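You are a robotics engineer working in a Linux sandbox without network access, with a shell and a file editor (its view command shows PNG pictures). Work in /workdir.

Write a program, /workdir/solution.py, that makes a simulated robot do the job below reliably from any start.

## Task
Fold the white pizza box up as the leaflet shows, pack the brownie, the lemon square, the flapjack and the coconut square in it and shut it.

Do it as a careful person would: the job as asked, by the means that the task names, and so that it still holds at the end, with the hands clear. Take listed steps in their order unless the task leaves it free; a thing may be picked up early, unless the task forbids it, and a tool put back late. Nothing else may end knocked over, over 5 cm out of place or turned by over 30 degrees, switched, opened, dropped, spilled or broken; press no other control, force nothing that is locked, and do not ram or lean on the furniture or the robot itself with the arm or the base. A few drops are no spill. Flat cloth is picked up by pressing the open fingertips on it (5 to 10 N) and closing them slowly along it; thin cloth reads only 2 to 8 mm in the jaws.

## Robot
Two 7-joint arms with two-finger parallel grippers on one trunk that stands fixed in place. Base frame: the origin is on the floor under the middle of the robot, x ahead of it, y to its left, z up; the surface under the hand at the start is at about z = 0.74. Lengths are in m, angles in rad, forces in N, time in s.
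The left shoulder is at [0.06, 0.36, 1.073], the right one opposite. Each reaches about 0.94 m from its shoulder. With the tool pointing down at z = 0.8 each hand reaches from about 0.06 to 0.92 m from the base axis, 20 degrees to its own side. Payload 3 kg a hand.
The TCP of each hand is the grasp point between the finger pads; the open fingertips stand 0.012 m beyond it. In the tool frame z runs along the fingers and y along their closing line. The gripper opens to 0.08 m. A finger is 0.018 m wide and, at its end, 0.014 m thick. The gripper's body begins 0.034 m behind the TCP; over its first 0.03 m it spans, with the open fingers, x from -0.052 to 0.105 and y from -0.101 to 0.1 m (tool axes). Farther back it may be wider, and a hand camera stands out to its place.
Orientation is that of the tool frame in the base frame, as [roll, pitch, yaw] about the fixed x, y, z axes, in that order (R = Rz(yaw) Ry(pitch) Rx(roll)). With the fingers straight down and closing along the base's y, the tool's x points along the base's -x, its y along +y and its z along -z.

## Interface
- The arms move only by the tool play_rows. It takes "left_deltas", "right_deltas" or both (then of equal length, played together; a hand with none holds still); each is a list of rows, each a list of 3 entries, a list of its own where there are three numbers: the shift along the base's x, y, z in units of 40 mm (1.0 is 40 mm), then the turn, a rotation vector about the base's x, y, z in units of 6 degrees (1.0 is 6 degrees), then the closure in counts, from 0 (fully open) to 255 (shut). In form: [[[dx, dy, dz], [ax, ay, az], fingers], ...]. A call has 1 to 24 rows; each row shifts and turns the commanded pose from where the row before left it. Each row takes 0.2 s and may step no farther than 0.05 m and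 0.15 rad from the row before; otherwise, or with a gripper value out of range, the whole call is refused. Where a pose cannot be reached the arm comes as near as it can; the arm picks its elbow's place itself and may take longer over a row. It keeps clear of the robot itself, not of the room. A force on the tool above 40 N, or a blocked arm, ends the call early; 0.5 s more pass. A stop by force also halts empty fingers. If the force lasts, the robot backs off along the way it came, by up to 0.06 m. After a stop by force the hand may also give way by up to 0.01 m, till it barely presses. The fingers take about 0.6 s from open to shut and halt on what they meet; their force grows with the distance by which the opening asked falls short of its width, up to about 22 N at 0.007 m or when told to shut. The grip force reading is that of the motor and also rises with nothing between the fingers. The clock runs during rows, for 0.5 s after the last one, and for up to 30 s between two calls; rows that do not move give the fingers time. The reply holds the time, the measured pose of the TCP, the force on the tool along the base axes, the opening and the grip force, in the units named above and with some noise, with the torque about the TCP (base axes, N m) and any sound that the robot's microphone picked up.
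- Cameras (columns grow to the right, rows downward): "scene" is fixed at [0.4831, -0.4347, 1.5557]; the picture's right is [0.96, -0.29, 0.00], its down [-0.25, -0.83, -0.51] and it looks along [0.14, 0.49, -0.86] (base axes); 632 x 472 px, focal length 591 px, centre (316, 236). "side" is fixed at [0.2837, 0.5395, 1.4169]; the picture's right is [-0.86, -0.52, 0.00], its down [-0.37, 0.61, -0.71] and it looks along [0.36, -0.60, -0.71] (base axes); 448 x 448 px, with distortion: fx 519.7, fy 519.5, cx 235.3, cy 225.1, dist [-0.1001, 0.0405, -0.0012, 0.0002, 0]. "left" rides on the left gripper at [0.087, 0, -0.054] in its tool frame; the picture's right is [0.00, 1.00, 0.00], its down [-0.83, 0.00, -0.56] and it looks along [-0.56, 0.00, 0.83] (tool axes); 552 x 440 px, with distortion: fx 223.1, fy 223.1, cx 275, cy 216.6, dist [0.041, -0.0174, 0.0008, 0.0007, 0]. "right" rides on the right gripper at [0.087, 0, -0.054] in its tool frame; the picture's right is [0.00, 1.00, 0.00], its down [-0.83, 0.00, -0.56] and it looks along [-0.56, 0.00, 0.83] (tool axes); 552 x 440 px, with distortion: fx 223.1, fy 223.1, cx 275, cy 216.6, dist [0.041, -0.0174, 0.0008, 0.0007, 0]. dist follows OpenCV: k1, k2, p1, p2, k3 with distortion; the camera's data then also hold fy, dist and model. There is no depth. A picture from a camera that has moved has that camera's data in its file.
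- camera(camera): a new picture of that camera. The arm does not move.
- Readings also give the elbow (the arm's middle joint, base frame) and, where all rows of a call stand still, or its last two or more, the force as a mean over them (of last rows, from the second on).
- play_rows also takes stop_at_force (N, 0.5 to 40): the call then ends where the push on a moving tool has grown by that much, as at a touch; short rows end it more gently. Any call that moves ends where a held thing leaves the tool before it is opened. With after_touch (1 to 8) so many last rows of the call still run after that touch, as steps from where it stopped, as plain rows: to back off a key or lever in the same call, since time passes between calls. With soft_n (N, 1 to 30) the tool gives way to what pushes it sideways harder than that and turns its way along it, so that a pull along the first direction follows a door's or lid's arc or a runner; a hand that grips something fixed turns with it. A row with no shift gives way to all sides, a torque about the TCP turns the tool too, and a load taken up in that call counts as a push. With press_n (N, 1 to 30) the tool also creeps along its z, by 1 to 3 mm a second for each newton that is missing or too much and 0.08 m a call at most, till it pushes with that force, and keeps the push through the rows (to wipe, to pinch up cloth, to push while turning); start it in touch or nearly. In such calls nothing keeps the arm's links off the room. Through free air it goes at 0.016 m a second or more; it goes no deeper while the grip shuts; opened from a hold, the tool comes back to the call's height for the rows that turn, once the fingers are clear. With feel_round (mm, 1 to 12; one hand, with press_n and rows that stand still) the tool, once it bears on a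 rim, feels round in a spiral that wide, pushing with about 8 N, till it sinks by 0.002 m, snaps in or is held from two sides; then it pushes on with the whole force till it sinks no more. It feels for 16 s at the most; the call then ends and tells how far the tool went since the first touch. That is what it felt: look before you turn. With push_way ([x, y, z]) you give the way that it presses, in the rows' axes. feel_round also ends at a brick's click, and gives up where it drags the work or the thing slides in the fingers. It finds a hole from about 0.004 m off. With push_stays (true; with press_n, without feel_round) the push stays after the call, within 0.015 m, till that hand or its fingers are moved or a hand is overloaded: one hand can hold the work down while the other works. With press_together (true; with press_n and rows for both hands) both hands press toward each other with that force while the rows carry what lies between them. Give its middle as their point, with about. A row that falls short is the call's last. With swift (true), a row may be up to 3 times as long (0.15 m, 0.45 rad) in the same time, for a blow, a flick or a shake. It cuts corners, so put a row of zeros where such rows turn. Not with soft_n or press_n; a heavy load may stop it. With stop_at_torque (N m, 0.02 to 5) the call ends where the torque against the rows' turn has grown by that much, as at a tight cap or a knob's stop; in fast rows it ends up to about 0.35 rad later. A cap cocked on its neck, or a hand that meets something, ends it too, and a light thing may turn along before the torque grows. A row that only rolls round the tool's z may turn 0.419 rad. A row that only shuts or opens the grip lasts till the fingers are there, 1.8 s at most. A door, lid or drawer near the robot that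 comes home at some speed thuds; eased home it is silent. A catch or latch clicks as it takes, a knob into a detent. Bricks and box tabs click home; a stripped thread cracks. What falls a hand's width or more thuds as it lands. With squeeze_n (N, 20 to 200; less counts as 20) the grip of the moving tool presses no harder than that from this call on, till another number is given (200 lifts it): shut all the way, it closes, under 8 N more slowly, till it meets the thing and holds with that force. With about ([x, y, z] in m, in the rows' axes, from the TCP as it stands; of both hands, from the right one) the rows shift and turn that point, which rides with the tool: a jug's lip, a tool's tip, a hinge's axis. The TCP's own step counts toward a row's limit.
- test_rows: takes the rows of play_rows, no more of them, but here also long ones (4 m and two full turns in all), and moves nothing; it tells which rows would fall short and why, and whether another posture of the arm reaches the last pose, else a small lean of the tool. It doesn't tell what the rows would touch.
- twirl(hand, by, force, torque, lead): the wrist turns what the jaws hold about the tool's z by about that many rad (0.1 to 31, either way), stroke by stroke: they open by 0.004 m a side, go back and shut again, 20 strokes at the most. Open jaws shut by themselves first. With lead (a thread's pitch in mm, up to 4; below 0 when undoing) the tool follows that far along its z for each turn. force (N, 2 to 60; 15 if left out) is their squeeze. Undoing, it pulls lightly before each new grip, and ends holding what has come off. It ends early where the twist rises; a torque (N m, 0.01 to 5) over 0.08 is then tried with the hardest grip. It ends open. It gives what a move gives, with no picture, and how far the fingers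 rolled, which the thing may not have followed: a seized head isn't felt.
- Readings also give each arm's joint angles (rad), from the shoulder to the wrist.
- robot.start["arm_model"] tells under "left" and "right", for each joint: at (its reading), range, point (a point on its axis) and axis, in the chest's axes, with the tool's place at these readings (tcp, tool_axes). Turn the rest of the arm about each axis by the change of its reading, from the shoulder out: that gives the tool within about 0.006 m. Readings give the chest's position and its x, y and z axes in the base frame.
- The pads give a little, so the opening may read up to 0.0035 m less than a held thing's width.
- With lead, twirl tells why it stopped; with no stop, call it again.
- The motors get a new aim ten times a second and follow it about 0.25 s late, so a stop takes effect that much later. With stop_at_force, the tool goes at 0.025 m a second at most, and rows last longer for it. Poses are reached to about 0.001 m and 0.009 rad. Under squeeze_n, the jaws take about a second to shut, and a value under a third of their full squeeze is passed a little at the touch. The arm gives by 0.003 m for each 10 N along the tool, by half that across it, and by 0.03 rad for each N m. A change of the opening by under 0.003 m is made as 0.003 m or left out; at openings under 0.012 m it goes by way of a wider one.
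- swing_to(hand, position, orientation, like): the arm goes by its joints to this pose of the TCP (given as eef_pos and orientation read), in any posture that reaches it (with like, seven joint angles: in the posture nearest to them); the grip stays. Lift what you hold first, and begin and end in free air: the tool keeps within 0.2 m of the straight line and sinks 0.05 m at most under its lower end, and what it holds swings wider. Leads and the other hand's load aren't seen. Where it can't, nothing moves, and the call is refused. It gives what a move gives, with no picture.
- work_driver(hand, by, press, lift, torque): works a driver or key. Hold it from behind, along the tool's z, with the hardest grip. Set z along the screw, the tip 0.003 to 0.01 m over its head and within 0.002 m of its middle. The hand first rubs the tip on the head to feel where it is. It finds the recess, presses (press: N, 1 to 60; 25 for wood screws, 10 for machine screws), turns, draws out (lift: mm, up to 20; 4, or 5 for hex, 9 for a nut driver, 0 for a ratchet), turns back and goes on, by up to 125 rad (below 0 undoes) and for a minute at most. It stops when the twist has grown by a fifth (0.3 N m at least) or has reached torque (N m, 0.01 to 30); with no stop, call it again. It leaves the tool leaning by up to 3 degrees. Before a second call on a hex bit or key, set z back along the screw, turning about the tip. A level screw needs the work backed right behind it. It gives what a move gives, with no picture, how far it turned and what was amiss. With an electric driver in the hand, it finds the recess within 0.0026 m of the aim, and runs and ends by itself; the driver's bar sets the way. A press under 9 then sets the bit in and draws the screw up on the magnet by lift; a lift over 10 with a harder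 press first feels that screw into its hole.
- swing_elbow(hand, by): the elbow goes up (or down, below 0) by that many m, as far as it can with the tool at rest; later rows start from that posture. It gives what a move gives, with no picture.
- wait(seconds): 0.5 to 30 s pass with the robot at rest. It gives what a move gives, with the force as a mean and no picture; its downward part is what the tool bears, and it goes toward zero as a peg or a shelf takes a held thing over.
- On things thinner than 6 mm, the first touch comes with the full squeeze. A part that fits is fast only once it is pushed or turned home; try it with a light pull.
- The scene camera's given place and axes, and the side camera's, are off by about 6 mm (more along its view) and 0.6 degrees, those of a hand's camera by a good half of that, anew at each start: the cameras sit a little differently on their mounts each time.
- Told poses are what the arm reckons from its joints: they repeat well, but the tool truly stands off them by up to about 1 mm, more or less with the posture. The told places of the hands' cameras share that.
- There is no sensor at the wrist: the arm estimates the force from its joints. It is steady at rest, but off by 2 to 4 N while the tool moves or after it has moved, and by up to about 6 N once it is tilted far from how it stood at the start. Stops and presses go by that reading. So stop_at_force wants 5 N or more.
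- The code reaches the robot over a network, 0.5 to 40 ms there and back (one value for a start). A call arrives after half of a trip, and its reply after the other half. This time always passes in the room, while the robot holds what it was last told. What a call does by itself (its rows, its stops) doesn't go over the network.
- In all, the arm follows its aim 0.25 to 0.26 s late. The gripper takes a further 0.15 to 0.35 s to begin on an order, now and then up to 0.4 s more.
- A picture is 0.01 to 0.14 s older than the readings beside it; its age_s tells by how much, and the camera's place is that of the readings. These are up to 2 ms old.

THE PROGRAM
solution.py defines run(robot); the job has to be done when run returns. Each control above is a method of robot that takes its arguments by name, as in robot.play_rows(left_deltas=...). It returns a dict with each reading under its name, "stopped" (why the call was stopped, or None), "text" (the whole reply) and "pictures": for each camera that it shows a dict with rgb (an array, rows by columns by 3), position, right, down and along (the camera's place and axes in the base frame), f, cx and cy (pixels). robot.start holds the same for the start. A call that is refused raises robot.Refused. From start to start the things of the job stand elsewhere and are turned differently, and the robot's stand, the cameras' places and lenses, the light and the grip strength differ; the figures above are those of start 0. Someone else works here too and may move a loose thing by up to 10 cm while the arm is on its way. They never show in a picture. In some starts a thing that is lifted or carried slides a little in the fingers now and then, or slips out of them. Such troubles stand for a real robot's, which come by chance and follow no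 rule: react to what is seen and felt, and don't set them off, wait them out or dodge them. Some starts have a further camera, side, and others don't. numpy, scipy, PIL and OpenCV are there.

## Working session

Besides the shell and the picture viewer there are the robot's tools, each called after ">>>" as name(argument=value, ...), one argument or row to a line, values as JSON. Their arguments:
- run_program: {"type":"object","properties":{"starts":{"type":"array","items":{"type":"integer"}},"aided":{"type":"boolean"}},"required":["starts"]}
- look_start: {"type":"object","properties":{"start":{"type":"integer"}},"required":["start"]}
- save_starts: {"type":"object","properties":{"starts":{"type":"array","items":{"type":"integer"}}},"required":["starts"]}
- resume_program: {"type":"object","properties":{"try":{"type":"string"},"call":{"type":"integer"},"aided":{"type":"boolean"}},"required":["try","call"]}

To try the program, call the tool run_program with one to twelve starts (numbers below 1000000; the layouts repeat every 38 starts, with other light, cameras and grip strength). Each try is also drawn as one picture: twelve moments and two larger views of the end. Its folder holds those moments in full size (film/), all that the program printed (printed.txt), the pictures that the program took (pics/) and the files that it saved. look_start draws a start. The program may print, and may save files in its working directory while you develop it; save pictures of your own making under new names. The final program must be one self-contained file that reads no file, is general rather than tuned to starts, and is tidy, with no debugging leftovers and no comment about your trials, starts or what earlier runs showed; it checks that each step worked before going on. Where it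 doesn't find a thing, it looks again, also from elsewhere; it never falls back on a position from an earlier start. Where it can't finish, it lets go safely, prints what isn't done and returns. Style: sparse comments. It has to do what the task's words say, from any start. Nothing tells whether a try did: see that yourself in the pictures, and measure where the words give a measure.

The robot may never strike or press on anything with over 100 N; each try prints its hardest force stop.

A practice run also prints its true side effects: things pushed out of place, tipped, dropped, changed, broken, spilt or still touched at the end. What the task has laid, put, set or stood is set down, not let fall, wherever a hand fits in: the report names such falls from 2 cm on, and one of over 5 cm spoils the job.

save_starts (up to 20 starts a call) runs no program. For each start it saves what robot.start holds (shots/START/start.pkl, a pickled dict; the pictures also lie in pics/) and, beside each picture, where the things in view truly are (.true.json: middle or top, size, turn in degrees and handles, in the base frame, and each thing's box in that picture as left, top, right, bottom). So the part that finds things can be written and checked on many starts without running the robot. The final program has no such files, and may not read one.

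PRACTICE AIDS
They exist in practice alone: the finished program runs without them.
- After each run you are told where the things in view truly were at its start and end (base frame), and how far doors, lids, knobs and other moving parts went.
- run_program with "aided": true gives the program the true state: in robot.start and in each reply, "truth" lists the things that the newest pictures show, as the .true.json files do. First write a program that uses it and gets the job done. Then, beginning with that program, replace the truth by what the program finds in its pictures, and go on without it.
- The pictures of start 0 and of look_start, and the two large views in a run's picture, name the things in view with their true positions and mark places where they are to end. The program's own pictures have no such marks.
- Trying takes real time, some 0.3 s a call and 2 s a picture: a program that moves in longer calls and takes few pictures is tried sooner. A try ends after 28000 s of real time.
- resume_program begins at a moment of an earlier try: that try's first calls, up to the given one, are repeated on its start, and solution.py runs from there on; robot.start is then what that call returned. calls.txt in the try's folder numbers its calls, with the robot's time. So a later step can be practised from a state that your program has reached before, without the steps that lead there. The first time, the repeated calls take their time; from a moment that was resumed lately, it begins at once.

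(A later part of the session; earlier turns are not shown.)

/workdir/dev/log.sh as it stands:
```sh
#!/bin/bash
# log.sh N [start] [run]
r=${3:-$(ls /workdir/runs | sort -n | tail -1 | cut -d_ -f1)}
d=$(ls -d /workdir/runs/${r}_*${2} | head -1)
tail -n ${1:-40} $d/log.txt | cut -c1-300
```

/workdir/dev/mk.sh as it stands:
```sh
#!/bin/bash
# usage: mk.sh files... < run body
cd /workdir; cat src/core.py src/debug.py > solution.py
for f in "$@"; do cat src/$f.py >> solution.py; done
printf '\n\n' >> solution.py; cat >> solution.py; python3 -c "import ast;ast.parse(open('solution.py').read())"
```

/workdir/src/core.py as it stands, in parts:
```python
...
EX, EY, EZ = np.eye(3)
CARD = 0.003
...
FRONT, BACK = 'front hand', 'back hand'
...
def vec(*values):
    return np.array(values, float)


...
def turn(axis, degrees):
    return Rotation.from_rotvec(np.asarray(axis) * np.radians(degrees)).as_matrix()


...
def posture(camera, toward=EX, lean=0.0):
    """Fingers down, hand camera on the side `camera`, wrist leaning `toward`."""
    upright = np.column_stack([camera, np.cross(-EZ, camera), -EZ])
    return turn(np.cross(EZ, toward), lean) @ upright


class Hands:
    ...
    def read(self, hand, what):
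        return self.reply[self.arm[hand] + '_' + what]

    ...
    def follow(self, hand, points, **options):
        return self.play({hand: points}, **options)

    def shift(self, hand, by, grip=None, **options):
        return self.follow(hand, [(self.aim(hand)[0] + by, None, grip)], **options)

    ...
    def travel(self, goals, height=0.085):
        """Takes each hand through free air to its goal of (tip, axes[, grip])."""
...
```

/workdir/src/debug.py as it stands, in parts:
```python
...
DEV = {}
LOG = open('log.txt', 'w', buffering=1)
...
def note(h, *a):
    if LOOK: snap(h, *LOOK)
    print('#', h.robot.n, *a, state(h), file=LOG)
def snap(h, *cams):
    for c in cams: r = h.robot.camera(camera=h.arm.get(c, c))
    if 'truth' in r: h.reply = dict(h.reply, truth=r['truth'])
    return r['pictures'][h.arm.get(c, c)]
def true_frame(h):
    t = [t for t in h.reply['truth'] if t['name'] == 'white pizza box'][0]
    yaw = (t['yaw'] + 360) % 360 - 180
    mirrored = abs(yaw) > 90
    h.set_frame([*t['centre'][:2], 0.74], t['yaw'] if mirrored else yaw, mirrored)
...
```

>>> run_program(
  starts=[4,2,28,25,9],
  aided=true,
)

```text
start 4: the program ran to its end; ended at 17 s after 15 calls; force stops 1, the hardest at 40 N; side effects: bake box lid is still touched; bake box left dust is still touched; picture: runs/049_start4/film.png
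truly, at the start (base frame, m): white pizza box middle [0.633, 0.098, 0.741], turned 148.0 degrees; brownie middle [0.84, 0.051, 0.759], turned -90.0 degrees; white pizza box inside top [0.632, 0.097, 0.743], turned 148.0 degrees; lemon square middle [0.842, -0.03, 0.759], turned -86.0 degrees; flapjack middle [0.844, -0.112, 0.759], turned -92.0 degrees; coconut square middle [0.847, -0.194, 0.759], turned -88.0 degrees; blue lolly stick middle [0.613, 0.327, 0.797], turned -90.0 degrees; purple lolly stick middle [0.688, 0.327, 0.797], turned -90.0 degrees; orange lolly stick middle [0.613, 0.403, 0.797], turned -90.0 degrees; yellow lolly stick middle [0.688, 0.403, 0.797], turned -90.0 degrees; green lolly stick middle [0.763, 0.327, 0.797], turned -90.0 degrees; stick holder middle [0.688, 0.365, 0.769], turned -90.0 degrees; white pizza box right front ear middle [0.605, 0.25, 0.741], turned to -0.0 degrees (shut 90.0, open 0.0); white pizza box left lid wing middle [0.596, -0.138, 0.741], turned to 0.0 degrees (shut 90.0, open 0.0); red lolly stick middle [0.763, 0.403, 0.797], turned -90.0 degrees; white pizza box front wall middle [0.693, 0.192, 0.741], turned to -0.0 degrees (shut 90.0, open 0.0)
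truly, at the end (base frame, m): white pizza box middle [0.654, 0.027, 0.742], turned 163.0 degrees; brownie middle [0.84, 0.051, 0.759], turned -90.0 degrees; white pizza box inside top [0.654, 0.025, 0.743], turned 163.0 degrees; lemon square middle [0.842, -0.03, 0.759], turned -86.0 degrees; flapjack middle [0.844, -0.112, 0.759], turned -92.0 degrees; coconut square middle [0.847, -0.194, 0.759], turned -88.0 degrees; white pizza box lid middle [0.592, -0.18, 0.741], turned to 0.0 degrees (shut 90.0, open 0.0); white pizza box back wall middle [0.622, -0.079, 0.741], turned to -0.0 degrees (shut 90.0, open 0.0); white pizza box left lid wing middle [0.683, -0.211, 0.742], turned to 0.3 degrees (shut 90.0, open 0.0); white pizza box left back ear middle [0.724, -0.109, 0.742], turned to 0.0 degrees (shut 90.0, open 0.0); white pizza box right lid wing middle [0.499, -0.156, 0.742], turned to 0.3 degrees (shut 90.0, open 0.0); white pizza box lid flap middle [0.563, -0.277, 0.742], turned to 0.6 degrees (shut 90.0, open 0.0); white pizza box right back ear middle [0.522, -0.048, 0.742], turned to 0.2 degrees (shut 90.0, open 0.0); white pizza box inner wall middle [0.702, 0.185, 0.742], turned to 0.0 degrees (shut 90.0, open 0.0); purple lolly stick middle [0.688, 0.327, 0.797], turned -90.0 degrees; white pizza box wall top middle [0.694, 0.159, 0.742], turned to 0.0 degrees (shut 90.0, open 0.0)
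truly, parts that move: white pizza box right front ear turns from 90 (shut) to 0 (open) degrees: -0 at the start, -0 to -0 on the way, -0 at the end; white pizza box left lid wing turns from 90 (shut) to 0 (open) degrees: 0 at the start, 0 to 0.3 on the way, 0.3 at the end; white pizza box front wall turns from 90 (shut) to 0 (open) degrees: -0 at the start, -0 to -0 on the way, 0 at the end; white pizza box right side turns from 90 (shut) to 0 (open) degrees: 0 at the start, 0 to 0 on the way, 0 at the end; white pizza box lid flap turns from 90 (shut) to 0 (open) degrees: 0 at the start, 0 to 0.6 on the way, 0.6 at the end; white pizza box right back ear turns from 90 (shut) to 0 (open) degrees: 0 at the start, 0 to 0.2 on the way, 0.2 at the end; white pizza box lid turns from 90 (shut) to 0 (open) degrees: -0 at the start, -0 to -0 on the way, 0 at the end; white pizza box wall top turns from 90 (shut) to 0 (open) degrees: -0 at the start, -0 to -0 on the way, 0 at the end
<run_path>.Trouble: stopped in row 12 (right hand): the force on the tool passed its limit at 40 N (the readings are from after the stop); the commanded pose is now the measured one

start 2: the program ran to its end; ended at 31 s after 23 calls; force stops 0; side effects: bake box front is still touched; bake box roll is still touched; bake box left front ear is still touched; bake box left back ear is still touched; picture: runs/049_start2/film.png
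truly, at the start (base frame, m): white pizza box middle [0.686, 0.015, 0.741], turned -168.0 degrees; brownie middle [0.896, 0.128, 0.759], turned -95.0 degrees; white pizza box inside top [0.687, 0.013, 0.743], turned -168.0 degrees; lemon square middle [0.89, 0.046, 0.759], turned -92.0 degrees; flapjack middle [0.885, -0.036, 0.759], turned -97.0 degrees; coconut square middle [0.879, -0.118, 0.759], turned -93.0 degrees; blue lolly stick middle [0.663, 0.327, 0.797], turned -90.0 degrees; white pizza box inner wall middle [0.653, 0.177, 0.741], turned to 0.0 degrees (shut 90.0, open 0.0); white pizza box right front ear middle [0.561, 0.104, 0.741], turned to -0.0 degrees (shut 90.0, open 0.0); white pizza box wall top middle [0.659, 0.15, 0.741], turned to -0.0 degrees (shut 90.0, open 0.0); purple lolly stick middle [0.738, 0.327, 0.797], turned -90.0 degrees; white pizza box front wall middle [0.664, 0.123, 0.741], turned to -0.0 degrees (shut 90.0, open 0.0); orange lolly stick middle [0.663, 0.403, 0.797], turned -90.0 degrees; white pizza box right back ear middle [0.605, -0.114, 0.741], turned to 0.0 degrees (shut 90.0, open 0.0); white pizza box right lid wing middle [0.637, -0.219, 0.741], turned to 0.0 degrees (shut 90.0, open 0.0); stick holder middle [0.738, 0.365, 0.769], turned -90.0 degrees
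truly, at the end (base frame, m): white pizza box middle [0.686, -0.004, 0.742], turned -173.0 degrees; brownie middle [0.896, 0.128, 0.759], turned -95.0 degrees; white pizza box inside top [0.687, -0.006, 0.743], turned -173.0 degrees; lemon square middle [0.89, 0.046, 0.759], turned -92.0 degrees; flapjack middle [0.885, -0.036, 0.759], turned -97.0 degrees; coconut square middle [0.879, -0.118, 0.759], turned -93.0 degrees; white pizza box left front ear middle [0.777, 0.12, 0.741], turned to -0.0 degrees (shut 90.0, open 0.0); white pizza box left back ear middle [0.799, -0.054, 0.76], turned to 137.8 degrees (shut 90.0, open 0.0); white pizza box left side middle [0.791, 0.009, 0.741], turned to -0.0 degrees (shut 90.0, open 0.0); white pizza box wall top middle [0.669, 0.133, 0.741], turned to 0.3 degrees (shut 90.0, open 0.0); white pizza box front wall middle [0.673, 0.106, 0.741], turned to -0.1 degrees (shut 90.0, open 0.0); white pizza box inner wall middle [0.666, 0.16, 0.742], turned to 0.0 degrees (shut 90.0, open 0.0); narrow platter middle [0.888, 0.005, 0.744], turned -94.0 degrees; white pizza box back wall middle [0.7, -0.114, 0.742], turned to 0.0 degrees (shut 90.0, open 0.0); white pizza box right front ear middle [0.568, 0.094, 0.742], turned to 0.0 degrees (shut 90.0, open 0.0); white pizza box left lid wing middle [0.809, -0.21, 0.742], turned to 0.1 degrees (shut 90.0, open 0.0)
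truly, parts that move: white pizza box inner wall turns from 90 (shut) to 0 (open) degrees: 0 at the start, 0 to 0 on the way, 0 at the end; white pizza box right front ear turns from 90 (shut) to 0 (open) degrees: -0 at the start, -0 to -0 on the way, 0 at the end; white pizza box wall top turns from 90 (shut) to 0 (open) degrees: -0 at the start, -0 to 0.3 on the way, 0.3 at the end; white pizza box front wall turns from 90 (shut) to 0 (open) degrees: -0 at the start, -0.1 to -0 on the way, -0.1 at the end; white pizza box right back ear turns from 90 (shut) to 0 (open) degrees: 0 at the start, 0 to 0 on the way, 0 at the end; white pizza box right lid wing turns from 90 (shut) to 0 (open) degrees: 0 at the start, 0 to 0.2 on the way, 0.2 at the end; white pizza box lid turns from 90 (shut) to 0 (open) degrees: 0 at the start, 0 to 0 on the way, 0 at the end; white pizza box left lid wing turns from 90 (shut) to 0 (open) degrees: 0 at the start, 0 to 0.1 on the way, 0.1 at the end
<run_path>.Trouble: right hand out of reach, approached as far as the arm can: row 20 (row 20: the arm is stretched; short by 0.009 m and 0.0 rad)

start 28: the program ran to its end; ended at 114 s after 70 calls; force stops 1, the hardest at 40 N; side effects: bake box lid is still touched; bake box left front ear is still touched; picture: runs/049_start28/film.png
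truly, at the start (base frame, m): white pizza box middle [0.6, -0.016, 0.742], turned -6.0 degrees; brownie middle [0.791, 0.114, 0.759], turned -93.0 degrees; white pizza box inside top [0.601, -0.015, 0.743], turned -6.0 degrees; lemon square middle [0.789, 0.032, 0.759], turned -89.0 degrees; flapjack middle [0.787, -0.05, 0.759], turned -95.0 degrees; coconut square middle [0.785, -0.132, 0.759], turned -91.0 degrees; purple lolly stick middle [0.638, 0.327, 0.797], turned -90.0 degrees; blue lolly stick middle [0.563, 0.327, 0.797], turned -90.0 degrees; green lolly stick middle [0.713, 0.327, 0.797], turned -90.0 degrees; yellow lolly stick middle [0.638, 0.403, 0.797], turned -90.0 degrees; orange lolly stick middle [0.563, 0.403, 0.797], turned -90.0 degrees; stick holder middle [0.638, 0.365, 0.769], turned -90.0 degrees; red lolly stick middle [0.713, 0.403, 0.797], turned -90.0 degrees; white pizza box lid middle [0.625, 0.199, 0.744], turned to 1.1 degrees (shut 90.0, open 0.0); white pizza box lid flap middle [0.636, 0.299, 0.748], turned to 0.0 degrees (shut 90.0, open 0.0); white pizza box left lid wing middle [0.53, 0.212, 0.745], turned to -0.0 degrees (shut 90.0, open 0.0)
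truly, at the end (base frame, m): white pizza box middle [0.606, -0.112, 0.742], turned -2.0 degrees; brownie middle [0.791, 0.114, 0.759], turned -93.0 degrees; white pizza box inside top [0.606, -0.11, 0.743], turned -2.0 degrees; lemon square middle [0.789, 0.032, 0.759], turned -89.0 degrees; flapjack middle [0.787, -0.05, 0.759], turned -95.0 degrees; coconut square middle [0.785, -0.132, 0.759], turned -91.0 degrees; white pizza box left front ear middle [0.55, -0.192, 0.766], turned to 92.2 degrees (shut 90.0, open 0.0); white pizza box back wall middle [0.61, -0.001, 0.742], turned to -0.1 degrees (shut 90.0, open 0.0); white pizza box lid middle [0.614, 0.104, 0.741], turned to 0.1 degrees (shut 90.0, open 0.0); white pizza box front wall middle [0.602, -0.222, 0.742], turned to 0.1 degrees (shut 90.0, open 0.0); white pizza box left back ear middle [0.554, -0.027, 0.766], turned to 90.7 degrees (shut 90.0, open 0.0); white pizza box left side middle [0.524, -0.109, 0.766], turned to 88.5 degrees (shut 90.0, open 0.0); white pizza box wall top middle [0.601, -0.25, 0.742], turned to 0.3 degrees (shut 90.0, open 0.0); white pizza box right back ear middle [0.685, -0.032, 0.777], turned to 90.8 degrees (shut 90.0, open 0.0); white pizza box inner wall middle [0.6, -0.277, 0.742], turned to 0.1 degrees (shut 90.0, open 0.0); white pizza box left lid wing middle [0.518, 0.111, 0.742], turned to 0.3 degrees (shut 90.0, open 0.0)
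truly, parts that move: white pizza box lid turns from 90 (shut) to 0 (open) degrees: 1.1 at the start, 0 to 1.7 on the way, 0.1 at the end; white pizza box lid flap turns from 90 (shut) to 0 (open) degrees: 0 at the start, 0 to 2.8 on the way, 0.6 at the end; white pizza box left lid wing turns from 90 (shut) to 0 (open) degrees: -0 at the start, -0.1 to 0.3 on the way, 0.3 at the end; white pizza box inner wall turns from 90 (shut) to 0 (open) degrees: 0.1 at the start, 0.1 to 0.1 on the way, 0.1 at the end; white pizza box left back ear turns from 90 (shut) to 0 (open) degrees: -0 at the start, -0 to 164.7 on the way, 90.7 at the end; white pizza box wall top turns from 90 (shut) to 0 (open) degrees: 0.1 at the start, 0.1 to 0.3 on the way, 0.3 at the end; white pizza box left front ear turns from 90 (shut) to 0 (open) degrees: 0.2 at the start, -0.1 to 165.4 on the way, 92.2 at the end; white pizza box front wall turns from 90 (shut) to 0 (open) degrees: 0.3 at the start, -0.1 to 0.3 on the way, 0.1 at the end
<run_path>.Trouble: stopped in row 13 (right hand): the force on the tool passed its limit at 40 N (the readings are from after the stop); the commanded pose is now the measured one

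start 25: the program ran to its end; ended at 132 s after 81 calls; force stops 1, the hardest at 40 N; side effects: bake box right back ear is still touched; bake box left back ear is still touched; lo holder is still touched; picture: runs/049_start25/film.png
truly, at the start (base frame, m): white pizza box middle [0.617, -0.068, 0.742], turned -167.0 degrees; brownie middle [0.788, 0.06, 0.759], turned -83.0 degrees; white pizza box inside top [0.617, -0.069, 0.743], turned -167.0 degrees; lemon square middle [0.8, -0.021, 0.759], turned -79.0 degrees; flapjack middle [0.813, -0.102, 0.759], turned -84.0 degrees; coconut square middle [0.825, -0.183, 0.759], turned -81.0 degrees; blue lolly stick middle [0.613, 0.227, 0.797], turned -90.0 degrees; purple lolly stick middle [0.688, 0.227, 0.797], turned -90.0 degrees; white pizza box right lid wing middle [0.571, -0.303, 0.741], turned to 0.0 degrees (shut 90.0, open 0.0); orange lolly stick middle [0.613, 0.303, 0.797], turned -90.0 degrees; white pizza box inner wall middle [0.581, 0.094, 0.742], turned to 0.0 degrees (shut 90.0, open 0.0); white pizza box wall top middle [0.586, 0.067, 0.742], turned to 0.0 degrees (shut 90.0, open 0.0); white pizza box lid flap middle [0.686, -0.377, 0.741], turned to -0.0 degrees (shut 90.0, open 0.0); white pizza box lid middle [0.664, -0.279, 0.741], turned to 0.1 degrees (shut 90.0, open 0.0); white pizza box front wall middle [0.592, 0.041, 0.742], turned to 0.0 degrees (shut 90.0, open 0.0); yellow lolly stick middle [0.688, 0.303, 0.797], turned -90.0 degrees
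truly, at the end (base frame, m): white pizza box middle [0.605, -0.105, 0.741], turned -176.0 degrees; brownie middle [0.788, 0.06, 0.759], turned -83.0 degrees; white pizza box inside top [0.605, -0.106, 0.743], turned -176.0 degrees; lemon square middle [0.8, -0.021, 0.759], turned -79.0 degrees; flapjack middle [0.813, -0.102, 0.759], turned -84.0 degrees; coconut square middle [0.825, -0.183, 0.759], turned -81.0 degrees; white pizza box left back ear middle [0.666, -0.18, 0.767], turned to 98.2 degrees (shut 90.0, open 0.0); white pizza box back wall middle [0.613, -0.215, 0.742], turned to 0.2 degrees (shut 90.0, open 0.0); white pizza box inner wall middle [0.593, 0.058, 0.751], turned to 16.5 degrees (shut 90.0, open 0.0); white pizza box right back ear middle [0.556, -0.191, 0.766], turned to 91.8 degrees (shut 90.0, open 0.0); white pizza box wall top middle [0.595, 0.033, 0.742], turned to 5.0 degrees (shut 90.0, open 0.0); blue lolly stick middle [0.614, 0.228, 0.797], turned -91.0 degrees; white pizza box left side middle [0.687, -0.099, 0.766], turned to 87.4 degrees (shut 90.0, open 0.0); white pizza box front wall middle [0.597, 0.006, 0.742], turned to -0.0 degrees (shut 90.0, open 0.0); white pizza box right side middle [0.523, -0.111, 0.766], turned to 88.5 degrees (shut 90.0, open 0.0); white pizza box lid middle [0.621, -0.32, 0.742], turned to -0.2 degrees (shut 90.0, open 0.0)
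truly, parts that move: white pizza box right lid wing turns from 90 (shut) to 0 (open) degrees: 0 at the start, -0.1 to 0.4 on the way, 0.3 at the end; white pizza box inner wall turns from 90 (shut) to 0 (open) degrees: 0 at the start, 0 to 44 on the way, 16.5 at the end; white pizza box wall top turns from 90 (shut) to 0 (open) degrees: 0 at the start, 0 to 20.5 on the way, 5 at the end; white pizza box lid flap turns from 90 (shut) to 0 (open) degrees: -0 at the start, -0 to 0.4 on the way, 0.4 at the end; white pizza box lid turns from 90 (shut) to 0 (open) degrees: 0.1 at the start, -0.2 to 0.2 on the way, -0.2 at the end; white pizza box front wall turns from 90 (shut) to 0 (open) degrees: 0 at the start, -0.1 to 0.1 on the way, -0 at the end; white pizza box right back ear turns from 90 (shut) to 0 (open) degrees: -0 at the start, -0.1 to 165.5 on the way, 91.8 at the end; white pizza box back wall turns from 90 (shut) to 0 (open) degrees: -0.1 at the start, -0.2 to 0.2 on the way, 0.2 at the end
<run_path>.Trouble: stopped in row 4 (left hand): the force on the tool passed its limit at 40 N (the readings are from after the stop); the commanded pose is now the measured one

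start 9: the program ran to its end; ended at 14 s after 14 calls; force stops 1, the hardest at 40 N; side effects: bake box lid is still touched; picture: runs/049_start9/film.png
truly, at the start (base frame, m): white pizza box middle [0.596, -0.155, 0.741], turned 157.0 degrees; brownie middle [0.793, 0.022, 0.759], turned -92.0 degrees; white pizza box inside top [0.595, -0.156, 0.743], turned 157.0 degrees; lemon square middle [0.793, -0.06, 0.759], turned -88.0 degrees; flapjack middle [0.793, -0.142, 0.759], turned -93.0 degrees; coconut square middle [0.793, -0.224, 0.759], turned -89.0 degrees; blue lolly stick middle [0.563, 0.227, 0.797], turned -90.0 degrees; purple lolly stick middle [0.638, 0.227, 0.797], turned -90.0 degrees; white pizza box right front ear middle [0.541, -0.01, 0.741], turned to -0.0 degrees (shut 90.0, open 0.0); orange lolly stick middle [0.563, 0.303, 0.797], turned -90.0 degrees; green lolly stick middle [0.713, 0.227, 0.797], turned -90.0 degrees; stick holder middle [0.638, 0.265, 0.769], turned -90.0 degrees; yellow lolly stick middle [0.638, 0.303, 0.797], turned -90.0 degrees; white pizza box inner wall middle [0.659, -0.002, 0.741], turned to 0.0 degrees (shut 90.0, open 0.0); white pizza box wall top middle [0.649, -0.027, 0.741], turned to -0.0 degrees (shut 90.0, open 0.0); white pizza box front wall middle [0.638, -0.052, 0.741], turned to -0.0 degrees (shut 90.0, open 0.0)
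truly, at the end (base frame, m): white pizza box middle [0.601, -0.147, 0.742], turned 161.0 degrees; brownie middle [0.793, 0.022, 0.759], turned -92.0 degrees; white pizza box inside top [0.6, -0.149, 0.743], turned 161.0 degrees; lemon square middle [0.793, -0.06, 0.759], turned -88.0 degrees; flapjack middle [0.793, -0.142, 0.759], turned -93.0 degrees; coconut square middle [0.793, -0.224, 0.759], turned -89.0 degrees; white pizza box back wall middle [0.565, -0.252, 0.741], turned to -0.0 degrees (shut 90.0, open 0.0); white pizza box lid middle [0.53, -0.352, 0.741], turned to 0.0 degrees (shut 90.0, open 0.0); white pizza box left lid wing middle [0.619, -0.386, 0.742], turned to 0.2 degrees (shut 90.0, open 0.0); white pizza box right lid wing middle [0.439, -0.323, 0.742], turned to 0.2 degrees (shut 90.0, open 0.0); white pizza box left back ear middle [0.664, -0.286, 0.742], turned to 0.0 degrees (shut 90.0, open 0.0); white pizza box right back ear middle [0.465, -0.217, 0.742], turned to 0.1 degrees (shut 90.0, open 0.0); white pizza box lid flap middle [0.497, -0.447, 0.742], turned to 0.1 degrees (shut 90.0, open 0.0); white pizza box front wall middle [0.637, -0.043, 0.742], turned to 0.0 degrees (shut 90.0, open 0.0); white pizza box wall top middle [0.646, -0.017, 0.742], turned to -0.0 degrees (shut 90.0, open 0.0); white pizza box inner wall middle [0.655, 0.009, 0.742], turned to -0.0 degrees (shut 90.0, open 0.0)
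truly, parts that move: white pizza box right front ear turns from 90 (shut) to 0 (open) degrees: -0 at the start, -0 to -0 on the way, -0 at the end; white pizza box inner wall turns from 90 (shut) to 0 (open) degrees: 0 at the start, 0 to 0 on the way, -0 at the end; white pizza box wall top turns from 90 (shut) to 0 (open) degrees: -0 at the start, -0 to -0 on the way, -0 at the end; white pizza box front wall turns from 90 (shut) to 0 (open) degrees: -0 at the start, -0 to -0 on the way, 0 at the end; white pizza box back wall turns from 90 (shut) to 0 (open) degrees: -0 at the start, -0 to -0 on the way, -0 at the end; white pizza box right back ear turns from 90 (shut) to 0 (open) degrees: 0 at the start, 0 to 0.1 on the way, 0.1 at the end; white pizza box lid turns from 90 (shut) to 0 (open) degrees: 0 at the start, 0 to 0 on the way, 0 at the end; white pizza box right lid wing turns from 90 (shut) to 0 (open) degrees: 0 at the start, 0 to 0.2 on the way, 0.2 at the end
<run_path>.Trouble: stopped in row 4 (right hand): the force on the tool passed its limit at 40 N (the readings are from after the stop); the commanded pose is now the measured one
```

```bash
cd /workdir; for s in 4 2 28 25 9; do echo start $s; grep -E '^# .*(LOOK|drag|left over|clicks|sides|rolled|end)|Trouble|Error' runs/049_start$s/log.txt | cut -c1-170; done
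```

```text
start 4
# 10 LOOK flat box[0 0 1] 148 t0 
# 10 drag [ 75.8 -83.5   0. ] 32.0 box[0 0 1] 148 t0 
[('724', 'run'), ('706', 'go_to'), ('441', 'drag'), ('167', 'follow'), ('143', 'play')] <run_path>.Trouble: stopped in row 12 (right hand): the force on the tool passed i
# 15 end box[ 55 -49   1] 163 t0 flap=1 
start 2
# 10 LOOK flat box[0 0 1] -168 t0 
# 10 drag [  6.9 -30.1   0. ] -12.0 box[0 0 1] -168 t0 
# 18 LOOK dragged box[ -4 -20   2] -173 t0 
# 18 left over [13. -8.  0.] 7.0 box[0 0 2] -173 t0 
[('726', 'run'), ('346', 'fold_ear'), ('338', 'lift_edge'), ('167', 'follow'), ('135', 'play')] <run_path>.Trouble: right hand out of reach, approached as far as the arm 
# 23 end box[0 1 2] -173 t0 bEF=138 
start 28
# 11 LOOK flat box[0 0 2] -6 t0 lid=1 back=1 
# 11 drag [ 14.2 106.1   0. ] -6.0 box[0 0 2] -6 t0 lid=1 back=1 
# 19 LOOK dragged box[12 95  2] -3 t0 flap=1 
# 19 left over [  1. -11.   0.] -3.0 box[0 0 2] -3 t0 flap=1 
# 29 LOOK ear box[0 0 2] -3 t0 flap=1 
# 40 LOOK ear box[0 1 2] -3 t0 flap=1 bEF=91 
# 51 LOOK ear box[ 0 -1  2] -3 t0 flap=1 bEF=91 fEF=91 
# 61 LOOK ear box[ 0 -1  2] -3 t0 flap=1 bEF=91 fEF=91 fEN=91 
[('727', 'run'), ('380', 'raise_sides'), ('368', 'push_side'), ('167', 'follow'), ('143', 'play')] <run_path>.Trouble: stopped in row 13 (right hand): the force on the to
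# 70 end box[4 1 2] -2 t0 fEF=92 bEF=91 sideF=88 bEN=91 
start 25
# 10 LOOK flat box[0 0 2] -167 t0 
# 10 drag [-18.9 -41.8   0. ] -13.0 box[0 0 2] -167 t0 
# 18 LOOK dragged box[-18 -30   2] -174 t0 
# 18 left over [  2. -12.   0.] 6.0 box[0 0 2] -174 t0 
# 29 LOOK ear box[0 1 2] -174 t0 
# 39 LOOK ear box[0 0 2] -174 t0 bEN=91 
# 50 LOOK ear box[-1 -1  2] -174 t0 bEN=91 fEN=90 
# 61 LOOK ear box[1 0 2] -174 t0 bEN=91 fEN=90 fEF=91 
# 76 sides box[ 1 -2  1] -176 t0 fEN=92 bEF=96 bEN=91 sideN=92 fEF=91 sideF=92 
[('727', 'run'), ('404', 'roll_front'), ('196', 'travel'), ('143', 'play')] <run_path>.Trouble: stopped in row 4 (left hand): the force on the tool passed its limit at 40
# 81 end box[-1 -4  1] -176 t0 bEF=98 inner=16 bEN=92 top=5 sideF=87 sideN=88 
start 9
# 10 LOOK flat box[0 0 1] 157 t0 
# 10 drag [-10.   41.4   0. ] 23.0 box[0 0 1] 157 t0 
[('724', 'run'), ('706', 'go_to'), ('441', 'drag'), ('167', 'follow'), ('143', 'play')] <run_path>.Trouble: stopped in row 4 (right hand): the force on the tool passed it
# 14 end box[1 9 2] 161 t0 
```

```bash
cd /workdir; for s in 4 9 2; do grep -E 'drag|Trouble' runs/049_start$s/log.txt | cut -c1-150; done; tail -12 runs/049_start28/log.txt | cut -c1-260; tail -7 runs/049_start25/log.txt | cut -c1-200
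```

```text
# 10 drag [ 75.8 -83.5   0. ] 32.0 box[0 0 1] 148 t0 
11 12s drag/go_to B[  -0.7 -163.9   11.1] e[ 0. -0.  0.] F[-1.4  0.7 -0.9] o80.0 (f z150.1 F[-2  1  1])    box[0 0 1] 148 t0 
12 12s drag/go_to B[   0.2 -165.7   10.9] e[ 0.1 -0.4 -0. ] F[-1.5  0.6 -1.5] o80.0 (f z150.0 F[-2  1  1])    box[0 0 1] 148 t0 
13 13s hold_down/drag B[   0.3 -165.4    2.8] e[ 0.2 -0.  -0.1] F[-1.7 -0.6  1.4] o80.0 (f z150.0 F[-2  1  1])    box[0 0 2] 148 t0 
15 17s drag/go_to B[ 129.  -215.     2.9] e[0. 0. 0.] F[-0.1  0.4  1. ] o80.0 (f z150.0 F[-3 -1  1]) stopped in row 12 (right hand): the force on the 
[('724', 'run'), ('706', 'go_to'), ('441', 'drag'), ('167', 'follow'), ('143', 'play')] <run_path>.Trouble: stopped in row 12 (right hand): the force 
# 10 drag [-10.   41.4   0. ] 23.0 box[0 0 1] 157 t0 
11 11s drag/go_to B[  -0.2 -164.4   11.3] e[-0.1  0.3  0.2] F[-0.1  0.6 -0.3] o79.9 (f z150.1 F[ 0 -1  0])    box[0 0 1] 157 t0 
12 12s hold_down/drag B[  -0.  -164.3    3.3] e[0.1 0.4 0.2] F[-0.6 -0.4  2.9] o79.9 (f z150.0 F[ 0 -1  0])    box[0 0 2] 158 t0 
14 14s drag/go_to B[  16.  -152.8    3.5] e[0. 0. 0.] F[-1.1 -0.6  0.3] o79.9 (f z149.9 F[ 0 -1  0]) stopped in row 4 (right hand): the force on the t
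[('724', 'run'), ('706', 'go_to'), ('441', 'drag'), ('167', 'follow'), ('143', 'play')] <run_path>.Trouble: stopped in row 4 (right hand): the force o
# 10 drag [  6.9 -30.1   0. ] -12.0 box[0 0 1] -168 t0 
11 11s drag/go_to B[  -0.7 -165.2   11.3] e[-0.4 -0.1  0.2] F[-0.2  0.6  1.8] o80.2 (f z150.2 F[-2 -1 -1])    box[0 0 1] -168 t0 
12 12s hold_down/drag B[  -0.6 -165.2    3.4] e[-0.2 -0.1  0.3] F[0.  0.  2.7] o80.2 (f z150.1 F[-2 -1 -1])    box[1 0 2] -168 t0 
14 14s drag/go_to B[ -24.9 -189.5    3.3] e[2.5 2.  5.5] F[ 2.9  3.8 10.3] o79.4 (f z150.1 F[-2 -1 -1])    box[ -4 -20   1] -173 t0 
15 16s drag/go_to B[ -27.9 -191.4   27. ] e[-0.2  0.1 -0.4] F[1.2 2.1 0.7] o80.2 (f z150.0 F[-2 -1 -1])    box[ -4 -20   2] -173 t0 
# 18 LOOK dragged box[ -4 -20   2] -173 t0 
[('726', 'run'), ('346', 'fold_ear'), ('338', 'lift_edge'), ('167', 'follow'), ('135', 'play')] <run_path>.Trouble: right hand out of reach, approache
# 61 LOOK ear box[ 0 -1  2] -3 t0 flap=1 bEF=91 fEF=91 fEN=91 
62 99s raise_sides B[  -0.3 -149.8   11.4] e[-0.1  0.1  0.2] F[ 1.3 -1.8  0.2] o80.0 F[139.7  82.6  89.7] e[-0.1 -0.2 -0.1] F[-0.5 -1.5 -1.2] o0.0    box[0 0 2] -3 t0 fEN=91 bEN=91 bEF=91 flap=1 
63 100s hold_down/raise_sides B[  -0.1 -150.5    3.5] e[ 0.  -0.6  0.3] F[ 0.5 -0.7  0.3] o80.0 (f z89.5 F[-1 -1 -1])    box[0 0 2] -3 t0 fEN=91 bEN=91 bEF=91 flap=1 
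64 101s press/hold_down B[   0.1 -150.4    3.1] e[ 4.2  1.6 -0.1] F[-0.4 -2.1 25.2] o79.7 (f z89.9 F[-1 -1 -1])    box[0 1 2] -3 t0 fEN=91 bEN=91 bEF=91 flap=1 
65 102s push_side/raise_sides F[144.8  82.4  50.9] e[-0.2 -0.3  0.1] F[-0.2 -0.2 -0.7] o0.0 (b z3.0 F[-1 -2 27])    box[0 1 2] -3 t0 fEN=91 bEN=91 bEF=91 
66 105s push_side/raise_sides F[47.7 82.6 46.8] e[ 4.  -0.4  6. ] F[ 7.5 -0.9  9.7] o0.0 (b z3.0 F[-1 -2 27])    box[0 1 1] -3 t0 fEN=93 bEN=91 sideN=92 
67 106s press/push_side F[47.6 82.7 46.7] e[ 4.6 -0.5  5.9] F[ 7.5 -1.9 13.5] o0.0 (b z3.0 F[-1 -2 27])    box[0 1 1] -3 t0 fEN=92 bEN=91 sideN=92 
# 68 far side held box[0 1 1] -3 t0 fEN=92 bEN=91 sideN=92 
69 110s push_side/raise_sides F[-145.7   83.2   49.6] e[0. 0. 0.] F[-1.5 -1.  -1.1] o0.0 (b z3.0 F[-1 -2 27])    box[0 1 2] -3 t0 fEF=91 bEN=91 bEF=91 flap=1 
70 114s push_side/raise_sides F[-41.5  81.8  49.1] e[0. 0. 0.] F[ 0.8 -2.6  4.5] o1.4 (b z3.5 F[0 0 0]) stopped in row 13 (right hand): the force on the tool passed its limit at 40 N (the readings are from after the stop); the commanded pose is now the measure
[('727', 'run'), ('380', 'raise_sides'), ('368', 'push_side'), ('167', 'follow'), ('143', 'play')] <run_path>.Trouble: stopped in row 13 (right hand): the force on the tool passed its limit at 40 N (the readings are from after the stop); the commanded pose is 
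# 70 end box[4 1 2] -2 t0 fEF=92 bEF=91 sideF=88 bEN=91 
78 127s lift_edge/roll_front F[  1.2 159.8   2.4] e[1.2 2.2 1.4] F[1.  3.7 5.3] o51.0 (b z46.4 F[ 7  0 26])    box[ 0 -2  1] -176 t0 bEF=97 bEN=91 fEN=92 fEF=91 sideF=92 sideN=92 
79 130s lift_edge/roll_front F[  0.9 133.   50.9] e[0.9 2.7 2.8] F[-2.1  8.   5.9] o51.3 (b z46.2 F[ 4 -2 26])    box[ 0 -4  1] -176 t0 inner=44 bEF=98 top=20 bEN=92 fEN=92 fEF=91 sideF=92 sideN=92 
80 130s roll_front F[  0.  169.9  62.6] e[ 0.  -0.5 -0.5] F[ 2.4 -2.8 -2. ] o49.9 (b z46.2 F[ 3 -4 27])    box[ 0 -4  1] -176 t0 bEF=98 inner=16 bEN=92 top=5 sideF=92 fEN=92 fEF=91 sideN=92 
# 80 inner lifted box[ 0 -4  1] -176 t0 bEF=98 inner=16 bEN=92 top=5 sideF=92 fEN=92 fEF=91 sideN=92 
81 132s roll_front F[  0.1 225.8  17.9] e[0. 0. 0.] F[ 2.8 -0.2 -1.1] o34.8 (b z49.1 F[ 0 -1  7]) stopped in row 4 (left hand): the force on the tool passed its limit at 40 N (the readings are from af
[('727', 'run'), ('404', 'roll_front'), ('196', 'travel'), ('143', 'play')] <run_path>.Trouble: stopped in row 4 (left hand): the force on the tool passed its limit at 40 N (the readings are from afte
# 81 end box[-1 -4  1] -176 t0 bEF=98 inner=16 bEN=92 top=5 sideF=87 sideN=88 
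```

```bash
cd /workdir; dev/mk.sh fold lid shut pack aid <<'EOF'
@guarded
def run(h):
    DEV['digits']=1
    spot = vec(0, -0.165, CARD - 0.005)
    h.follow(BACK,[(spot,posture(-EY))])
    x,y,yaw=-.010,.0414,23
    parts=np.linspace(0,1,10)[1:]
    path = [(part * vec(x, y, 0) + turn(EZ, part * yaw) @ spot, turn(EZ, part * yaw) @ posture(-EY)) for part in parts]
    for p in path[:5]:
        h.follow(BACK,[p]); print(h.read(BACK,'torque'), file=LOG)
    h.follow(BACK,path[5:])
    snap(h,'scene')
EOF
```

```text
(no output)
```

>>> resume_program(
  try="049_start9",
  call=12,
  aided=true,
)

```text
start 9: the program ran to its end; ended at 13 s after 2 calls; force stops 1, the hardest at 40 N; side effects: none; picture: runs/050_start9/film.png
truly, at the start (base frame, m): white pizza box middle [0.596, -0.155, 0.741], turned 157.0 degrees; brownie middle [0.793, 0.022, 0.759], turned -92.0 degrees; white pizza box inside top [0.595, -0.156, 0.743], turned 157.0 degrees; lemon square middle [0.793, -0.06, 0.759], turned -88.0 degrees; flapjack middle [0.793, -0.142, 0.759], turned -93.0 degrees; coconut square middle [0.793, -0.224, 0.759], turned -89.0 degrees; blue lolly stick middle [0.563, 0.227, 0.797], turned -90.0 degrees; purple lolly stick middle [0.638, 0.227, 0.797], turned -90.0 degrees; white pizza box right front ear middle [0.541, -0.01, 0.741], turned to -0.0 degrees (shut 90.0, open 0.0); orange lolly stick middle [0.563, 0.303, 0.797], turned -90.0 degrees; green lolly stick middle [0.713, 0.227, 0.797], turned -90.0 degrees; stick holder middle [0.638, 0.265, 0.769], turned -90.0 degrees; yellow lolly stick middle [0.638, 0.303, 0.797], turned -90.0 degrees; white pizza box inner wall middle [0.659, -0.002, 0.741], turned to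 0.0 degrees (shut 90.0, open 0.0); white pizza box wall top middle [0.649, -0.027, 0.741], turned to -0.0 degrees (shut 90.0, open 0.0); white pizza box front wall middle [0.638, -0.052, 0.741], turned to -0.0 degrees (shut 90.0, open 0.0)
truly, at the end (base frame, m): white pizza box middle [0.598, -0.154, 0.742], turned 159.0 degrees; brownie middle [0.793, 0.022, 0.759], turned -92.0 degrees; white pizza box inside top [0.597, -0.156, 0.743], turned 159.0 degrees; lemon square middle [0.793, -0.06, 0.759], turned -88.0 degrees; flapjack middle [0.793, -0.142, 0.759], turned -93.0 degrees; coconut square middle [0.793, -0.224, 0.759], turned -89.0 degrees; white pizza box lid middle [0.519, -0.356, 0.741], turned to 0.0 degrees (shut 90.0, open 0.0); white pizza box back wall middle [0.557, -0.257, 0.742], turned to -0.0 degrees (shut 90.0, open 0.0); white pizza box right lid wing middle [0.429, -0.324, 0.742], turned to 0.2 degrees (shut 90.0, open 0.0); white pizza box left lid wing middle [0.606, -0.394, 0.742], turned to 0.1 degrees (shut 90.0, open 0.0); white pizza box right back ear middle [0.459, -0.218, 0.742], turned to 0.0 degrees (shut 90.0, open 0.0); white pizza box left back ear middle [0.656, -0.296, 0.742], turned to 0.0 degrees (shut 90.0, open 0.0); white pizza box lid flap middle [0.482, -0.45, 0.742], turned to 0.0 degrees (shut 90.0, open 0.0); white pizza box front wall middle [0.638, -0.051, 0.742], turned to 0.0 degrees (shut 90.0, open 0.0); white pizza box wall top middle [0.648, -0.026, 0.742], turned to 0.0 degrees (shut 90.0, open 0.0); white pizza box inner wall middle [0.658, -0.001, 0.742], turned to 0.0 degrees (shut 90.0, open 0.0)
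truly, parts that move: white pizza box right front ear turns from 90 (shut) to 0 (open) degrees: -0 at the start, -0 to -0 on the way, -0 at the end; white pizza box inner wall turns from 90 (shut) to 0 (open) degrees: 0 at the start, 0 to 0 on the way, 0 at the end; white pizza box wall top turns from 90 (shut) to 0 (open) degrees: -0 at the start, -0 to -0 on the way, 0 at the end; white pizza box front wall turns from 90 (shut) to 0 (open) degrees: -0 at the start, -0 to -0 on the way, 0 at the end; white pizza box back wall turns from 90 (shut) to 0 (open) degrees: -0 at the start, -0 to -0 on the way, -0 at the end; white pizza box right back ear turns from 90 (shut) to 0 (open) degrees: 0 at the start, 0 to 0 on the way, 0 at the end; white pizza box lid turns from 90 (shut) to 0 (open) degrees: 0 at the start, 0 to 0.1 on the way, 0 at the end; white pizza box right lid wing turns from 90 (shut) to 0 (open) degrees: 0 at the start, 0 to 0.2 on the way, 0.2 at the end
<run_path>.Trouble: stopped in row 1 (right hand): the force on the tool passed its limit at 40 N (the readings are from after the stop); the commanded pose is now the measured one
```

```bash
cd /workdir; dev/log.sh 30 | cut -c1-230; python3 dev/last.py - 1 -1: scene 700
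```

```text
1 13s  B[   0.1 -163.6    3.4] e[0.1 1.4 5.4] F[-5.9  0.1 13.5] o79.9 (f z150.2 F[ 0 -1  0])    box[1 0 1] 158 t0 
2 13s  B[   0.9 -163.6    3.4] e[0. 0. 0.] F[ 1.3  0.5 -2. ] o79.9 (f z149.9 F[-1 -1  0]) stopped in row 1 (right hand): the force on the tool passed its limit at 40 N (the readings are from after the stop); the commanded pose is 
[('728', 'run'), ('167', 'follow'), ('143', 'play')] <run_path>.Trouble: stopped in row 1 (right hand): the force on the tool passed its limit at 40 N (the readings are from after the stop); the commanded pose is now the measured 
# 2 end box[1 2 2] 159 t0 Traceback (most recent call last):
  File "/workdir/dev/last.py", line 19, in <module>
    cv2.imwrite('/workdir/pics/v.png',np.vstack([np.hstack(ims[j:j+cols]) for j in range(0,len(ims),cols)]))
                                      ~~~~~~~~~^^^^^^^^^^^^^^^^^^^^^^^^^^^^^^^^^^^^^^^^^^^^^^^^^^^^^^^^^^^^
    return _nx.concatenate(arrs, 0, dtype=dtype, casting=casting)
           ~~~~~~~~~~~~~~~^^^^^^^^^^^^^^^^^^^^^^^^^^^^^^^^^^^^^^^
ValueError: need at least one array to concatenate
```

View /workdir/pics/v.png

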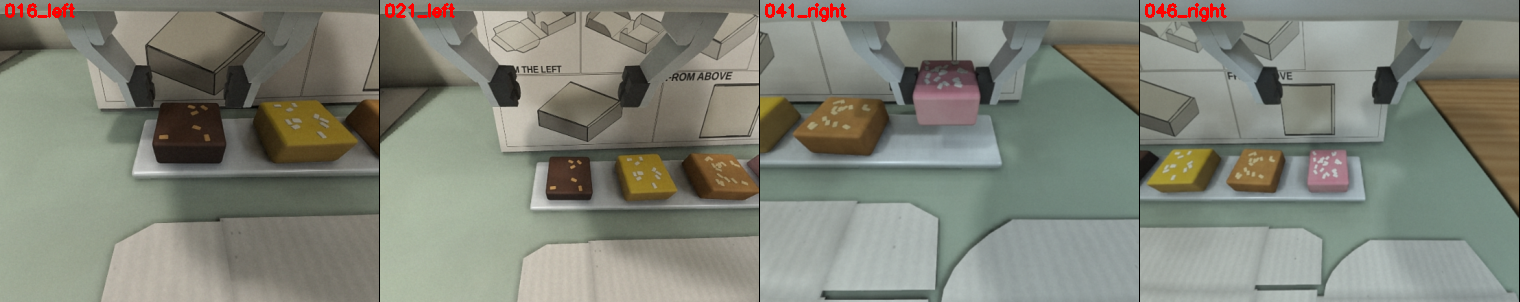

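```bash
cd /workdir; dev/mk.sh fold lid shut pack aid <<'EOF'
@guarded
def run(h):
    DEV['digits']=1
    for depth,x,y,yaw,n in ((0.0015,-0.005,0.02,12,6),(0.0015,0.02,0.02,0,4),(0.003,0,0,-12,6),(0.003,0,0,12,18),(0.0015,0,0,-12,18)):
        snap(h,'scene'); true_frame(h)
        spot = vec(0, -0.10, CARD - depth)
        h.travel({BACK:(vec(0,-.10,.012),posture(-EY))},height=.02)
        h.follow(BACK,[(spot+.002*EZ,),(spot,posture(-EY))])
        parts=np.linspace(0,1,n+1)[1:]
        path = [(part * vec(x, y, 0) + turn(EZ, part * yaw) @ spot, turn(EZ, part * yaw) @ posture(-EY)) for part in parts]
        try: h.follow(BACK,path)
        except Trouble as e: pass
        note(h,depth,x,y,yaw,n)
        h.shift(BACK,.012*EZ,free=True)
    snap(h,'scene')
EOF
```

```text
(no output)
```

>>> resume_program(
  try="049_start9",
  call=11,
  aided=true,
)

```text
start 9: the program ran to its end; ended at 40 s after 27 calls; force stops 0; side effects: none; picture: runs/051_start9/film.png
truly, at the start (base frame, m): white pizza box middle [0.596, -0.155, 0.741], turned 157.0 degrees; brownie middle [0.793, 0.022, 0.759], turned -92.0 degrees; white pizza box inside top [0.595, -0.156, 0.743], turned 157.0 degrees; lemon square middle [0.793, -0.06, 0.759], turned -88.0 degrees; flapjack middle [0.793, -0.142, 0.759], turned -93.0 degrees; coconut square middle [0.793, -0.224, 0.759], turned -89.0 degrees; blue lolly stick middle [0.563, 0.227, 0.797], turned -90.0 degrees; purple lolly stick middle [0.638, 0.227, 0.797], turned -90.0 degrees; white pizza box right front ear middle [0.541, -0.01, 0.741], turned to -0.0 degrees (shut 90.0, open 0.0); orange lolly stick middle [0.563, 0.303, 0.797], turned -90.0 degrees; green lolly stick middle [0.713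, 0.227, 0.797], turned -90.0 degrees; stick holder middle [0.638, 0.265, 0.769], turned -90.0 degrees; yellow lolly stick middle [0.638, 0.303, 0.797], turned -90.0 degrees; white pizza box inner wall middle [0.659, -0.002, 0.741], turned to 0.0 degrees (shut 90.0, open 0.0); white pizza box wall top middle [0.649, -0.027, 0.741], turned to -0.0 degrees (shut 90.0, open 0.0); white pizza box front wall middle [0.638, -0.052, 0.741], turned to -0.0 degrees (shut 90.0, open 0.0)
truly, at the end (base frame, m): white pizza box middle [0.599, -0.134, 0.741], turned 163.0 degrees; brownie middle [0.794, 0.022, 0.759], turned -92.0 degrees; white pizza box inside top [0.598, -0.136, 0.743], turned 163.0 degrees; lemon square middle [0.793, -0.06, 0.759], turned -88.0 degrees; flapjack middle [0.793, -0.142, 0.759], turned -93.0 degrees; coconut square middle [0.793, -0.224, 0.759], turned -90.0 degrees; white pizza box back wall middle [0.566, -0.24, 0.741], turned to -0.0 degrees (shut 90.0, open 0.0); white pizza box right back ear middle [0.466, -0.209, 0.742], turned to 0.2 degrees (shut 90.0, open 0.0); white pizza box lid middle [0.535, -0.341, 0.742], turned to 0.0 degrees (shut 90.0, open 0.0); white pizza box left back ear middle [0.667, -0.271, 0.742], turned to 0.2 degrees (shut 90.0, open 0.0); white pizza box right side middle [0.498, -0.103, 0.742], turned to 0.1 degrees (shut 90.0, open 0.0); white pizza box right lid wing middle [0.443, -0.316, 0.742], turned to 0.1 degrees (shut 90.0, open 0.0); white pizza box left side middle [0.7, -0.166, 0.742], turned to 0.2 degrees (shut 90.0, open 0.0); white pizza box left lid wing middle [0.625, -0.372, 0.742], turned to 0.1 degrees (shut 90.0, open 0.0); white pizza box front wall middle [0.632, -0.029, 0.742], turned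 to 0.0 degrees (shut 90.0, open 0.0); white pizza box wall top middle [0.64, -0.003, 0.742], turned to -0.0 degrees (shut 90.0, open 0.0)
truly, parts that move: white pizza box right front ear turns from 90 (shut) to 0 (open) degrees: -0 at the start, -0 to -0 on the way, -0 at the end; white pizza box inner wall turns from 90 (shut) to 0 (open) degrees: 0 at the start, 0 to 0 on the way, 0 at the end; white pizza box wall top turns from 90 (shut) to 0 (open) degrees: -0 at the start, -0 to -0 on the way, -0 at the end; white pizza box front wall turns from 90 (shut) to 0 (open) degrees: -0 at the start, -0 to -0 on the way, 0 at the end; white pizza box back wall turns from 90 (shut) to 0 (open) degrees: -0 at the start, -0 to -0 on the way, -0 at the end; white pizza box right back ear turns from 90 (shut) to 0 (open) degrees: 0 at the start, 0 to 0.2 on the way, 0.2 at the end; white pizza box lid turns from 90 (shut) to 0 (open) degrees: 0 at the start, 0 to 0 on the way, 0 at the end; white pizza box right lid wing turns from 90 (shut) to 0 (open) degrees: 0 at the start, 0 to 0.1 on the way, 0.1 at the end
```

```bash
cd /workdir; dev/log.sh 40 | sed -E 's/\(f z[^)]*\)//; s/: the force.*measured one//' | cut -c1-150
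```

```text
2 12s  B[  0.2 -99.8  11.4] e[ 0.1  0.1 -0.3] F[-0.2  0.2  0.2] o79.9     box[0 0 1] 157 t0 
3 13s  B[  0.7 -99.5   3.4] e[0.7 0.5 1.9] F[0.4 1.  4.9] o79.9     box[0 0 1] 157 t0 
4 15s  B[ 16.3 -78.5   3.6] e[ 0.5 -0.7  2.1] F[-1.8 -4.1  5.1] o79.9     box[1 9 1] 160 t0 
# 4 0.0015 -0.005 0.02 12 6 box[1 9 1] 160 t0 
5 16s  B[ 15.5 -77.5  12.8] e[-0.1  0.2 -0.3] F[ 0.3  0.1 -1. ] o79.9     box[1 9 1] 160 t0 
7 17s  B[  0.7 -99.8  12.2] e[0.3 0.1 0.1] F[-0.5 -0.9  0.6] o79.9     box[0 0 1] 160 t0 
8 18s  B[   0.5 -100.     3.5] e[ 0.5 -0.   2. ] F[-1.3  0.5  5.1] o79.9     box[1 0 1] 161 t0 
9 20s  B[ 19.8 -80.8   3.3] e[-0.2 -0.8  1.8] F[-2.7 -4.1  5.8] o79.9     box[3 6 1] 163 t0 
# 9 0.0015 0.02 0.02 0 4 box[3 6 1] 163 t0 
10 20s  B[ 20.3 -80.8  12.5] e[-0.  0.  0.] F[ 0.   0.  -2.1] o79.9     box[3 6 1] 163 t0 
12 22s  B[  0.1 -99.6  12.9] e[0.1 0.2 0.5] F[-0.5  1.  -1. ] o79.9     box[0 0 1] 163 t0 
13 22s  B[  0.4 -99.4   3.3] e[0.4 0.6 3.3] F[-2.8 -1.7  7.5] o79.9     box[0 0 1] 163 t0 
14 24s  B[-20.  -97.5   3.3] e[0.8 0.3 3.3] F[ 3.4 -1.3  6.2] o79.9     box[-6  3  1] 160 t0 
# 14 0.003 0 0 -12 6 box[-6  3  1] 160 t0 
15 25s  B[-21.5 -97.8  12.1] e[-0.4 -0.   0.1] F[ 0.8  0.1 -1.2] o79.9     box[-6  3  1] 160 t0 
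17 26s  B[  0.3 -99.7  12.8] e[0.2 0.1 0.4] F[-1.3  0.9 -0.1] o79.9     box[0 0 1] 160 t0 
18 27s  B[  0.4 -99.5   3.3] e[0.4 0.5 3.3] F[-1.6 -0.9  6.2] o79.9     box[0 0 1] 160 t0 
19 31s  B[ 20.2 -97.8   3.4] e[-0.6  0.   3.4] F[-3.4 -0.6  7. ] o79.9     box[3 0 1] 167 t0 
# 19 0.003 0 0 12 18 box[3 0 1] 167 t0 
20 32s  B[ 19.9 -97.8  11.1] e[-0. -0.  0.] F[-0.6 -0.3 -1. ] o79.9     box[3 0 1] 167 t0 
22 33s  B[   1.  -100.    13.3] e[ 0. -0.  0.] F[-1.5  0.1 -0.8] o79.9     box[0 0 1] 167 t0 
23 34s  B[ -0.5 -99.8  11.9] e[-0.2  0.1 -0. ] F[-0.7  0.1  0.1] o79.9     box[0 0 1] 167 t0 
24 35s  B[ -0.2 -99.9   3.4] e[-0.2  0.1  1.9] F[-2.4 -0.2  5.9] o79.9     box[0 0 1] 167 t0 
25 39s  B[-20.6 -98.3   3.3] e[ 0.2 -0.4  1.8] F[ 1.  -1.3  5.2] o79.9     box[-5  3  1] 163 t0 
# 25 0.0015 0 0 -12 18 box[-5  3  1] 163 t0 
26 40s  B[-21.7 -98.3  12.6] e[-0.  0.  0.] F[ 1.  -0.2 -2. ] o79.9     box[-5  3  1] 163 t0 
# 27 end box[-5  3  1] 163 t0 
```

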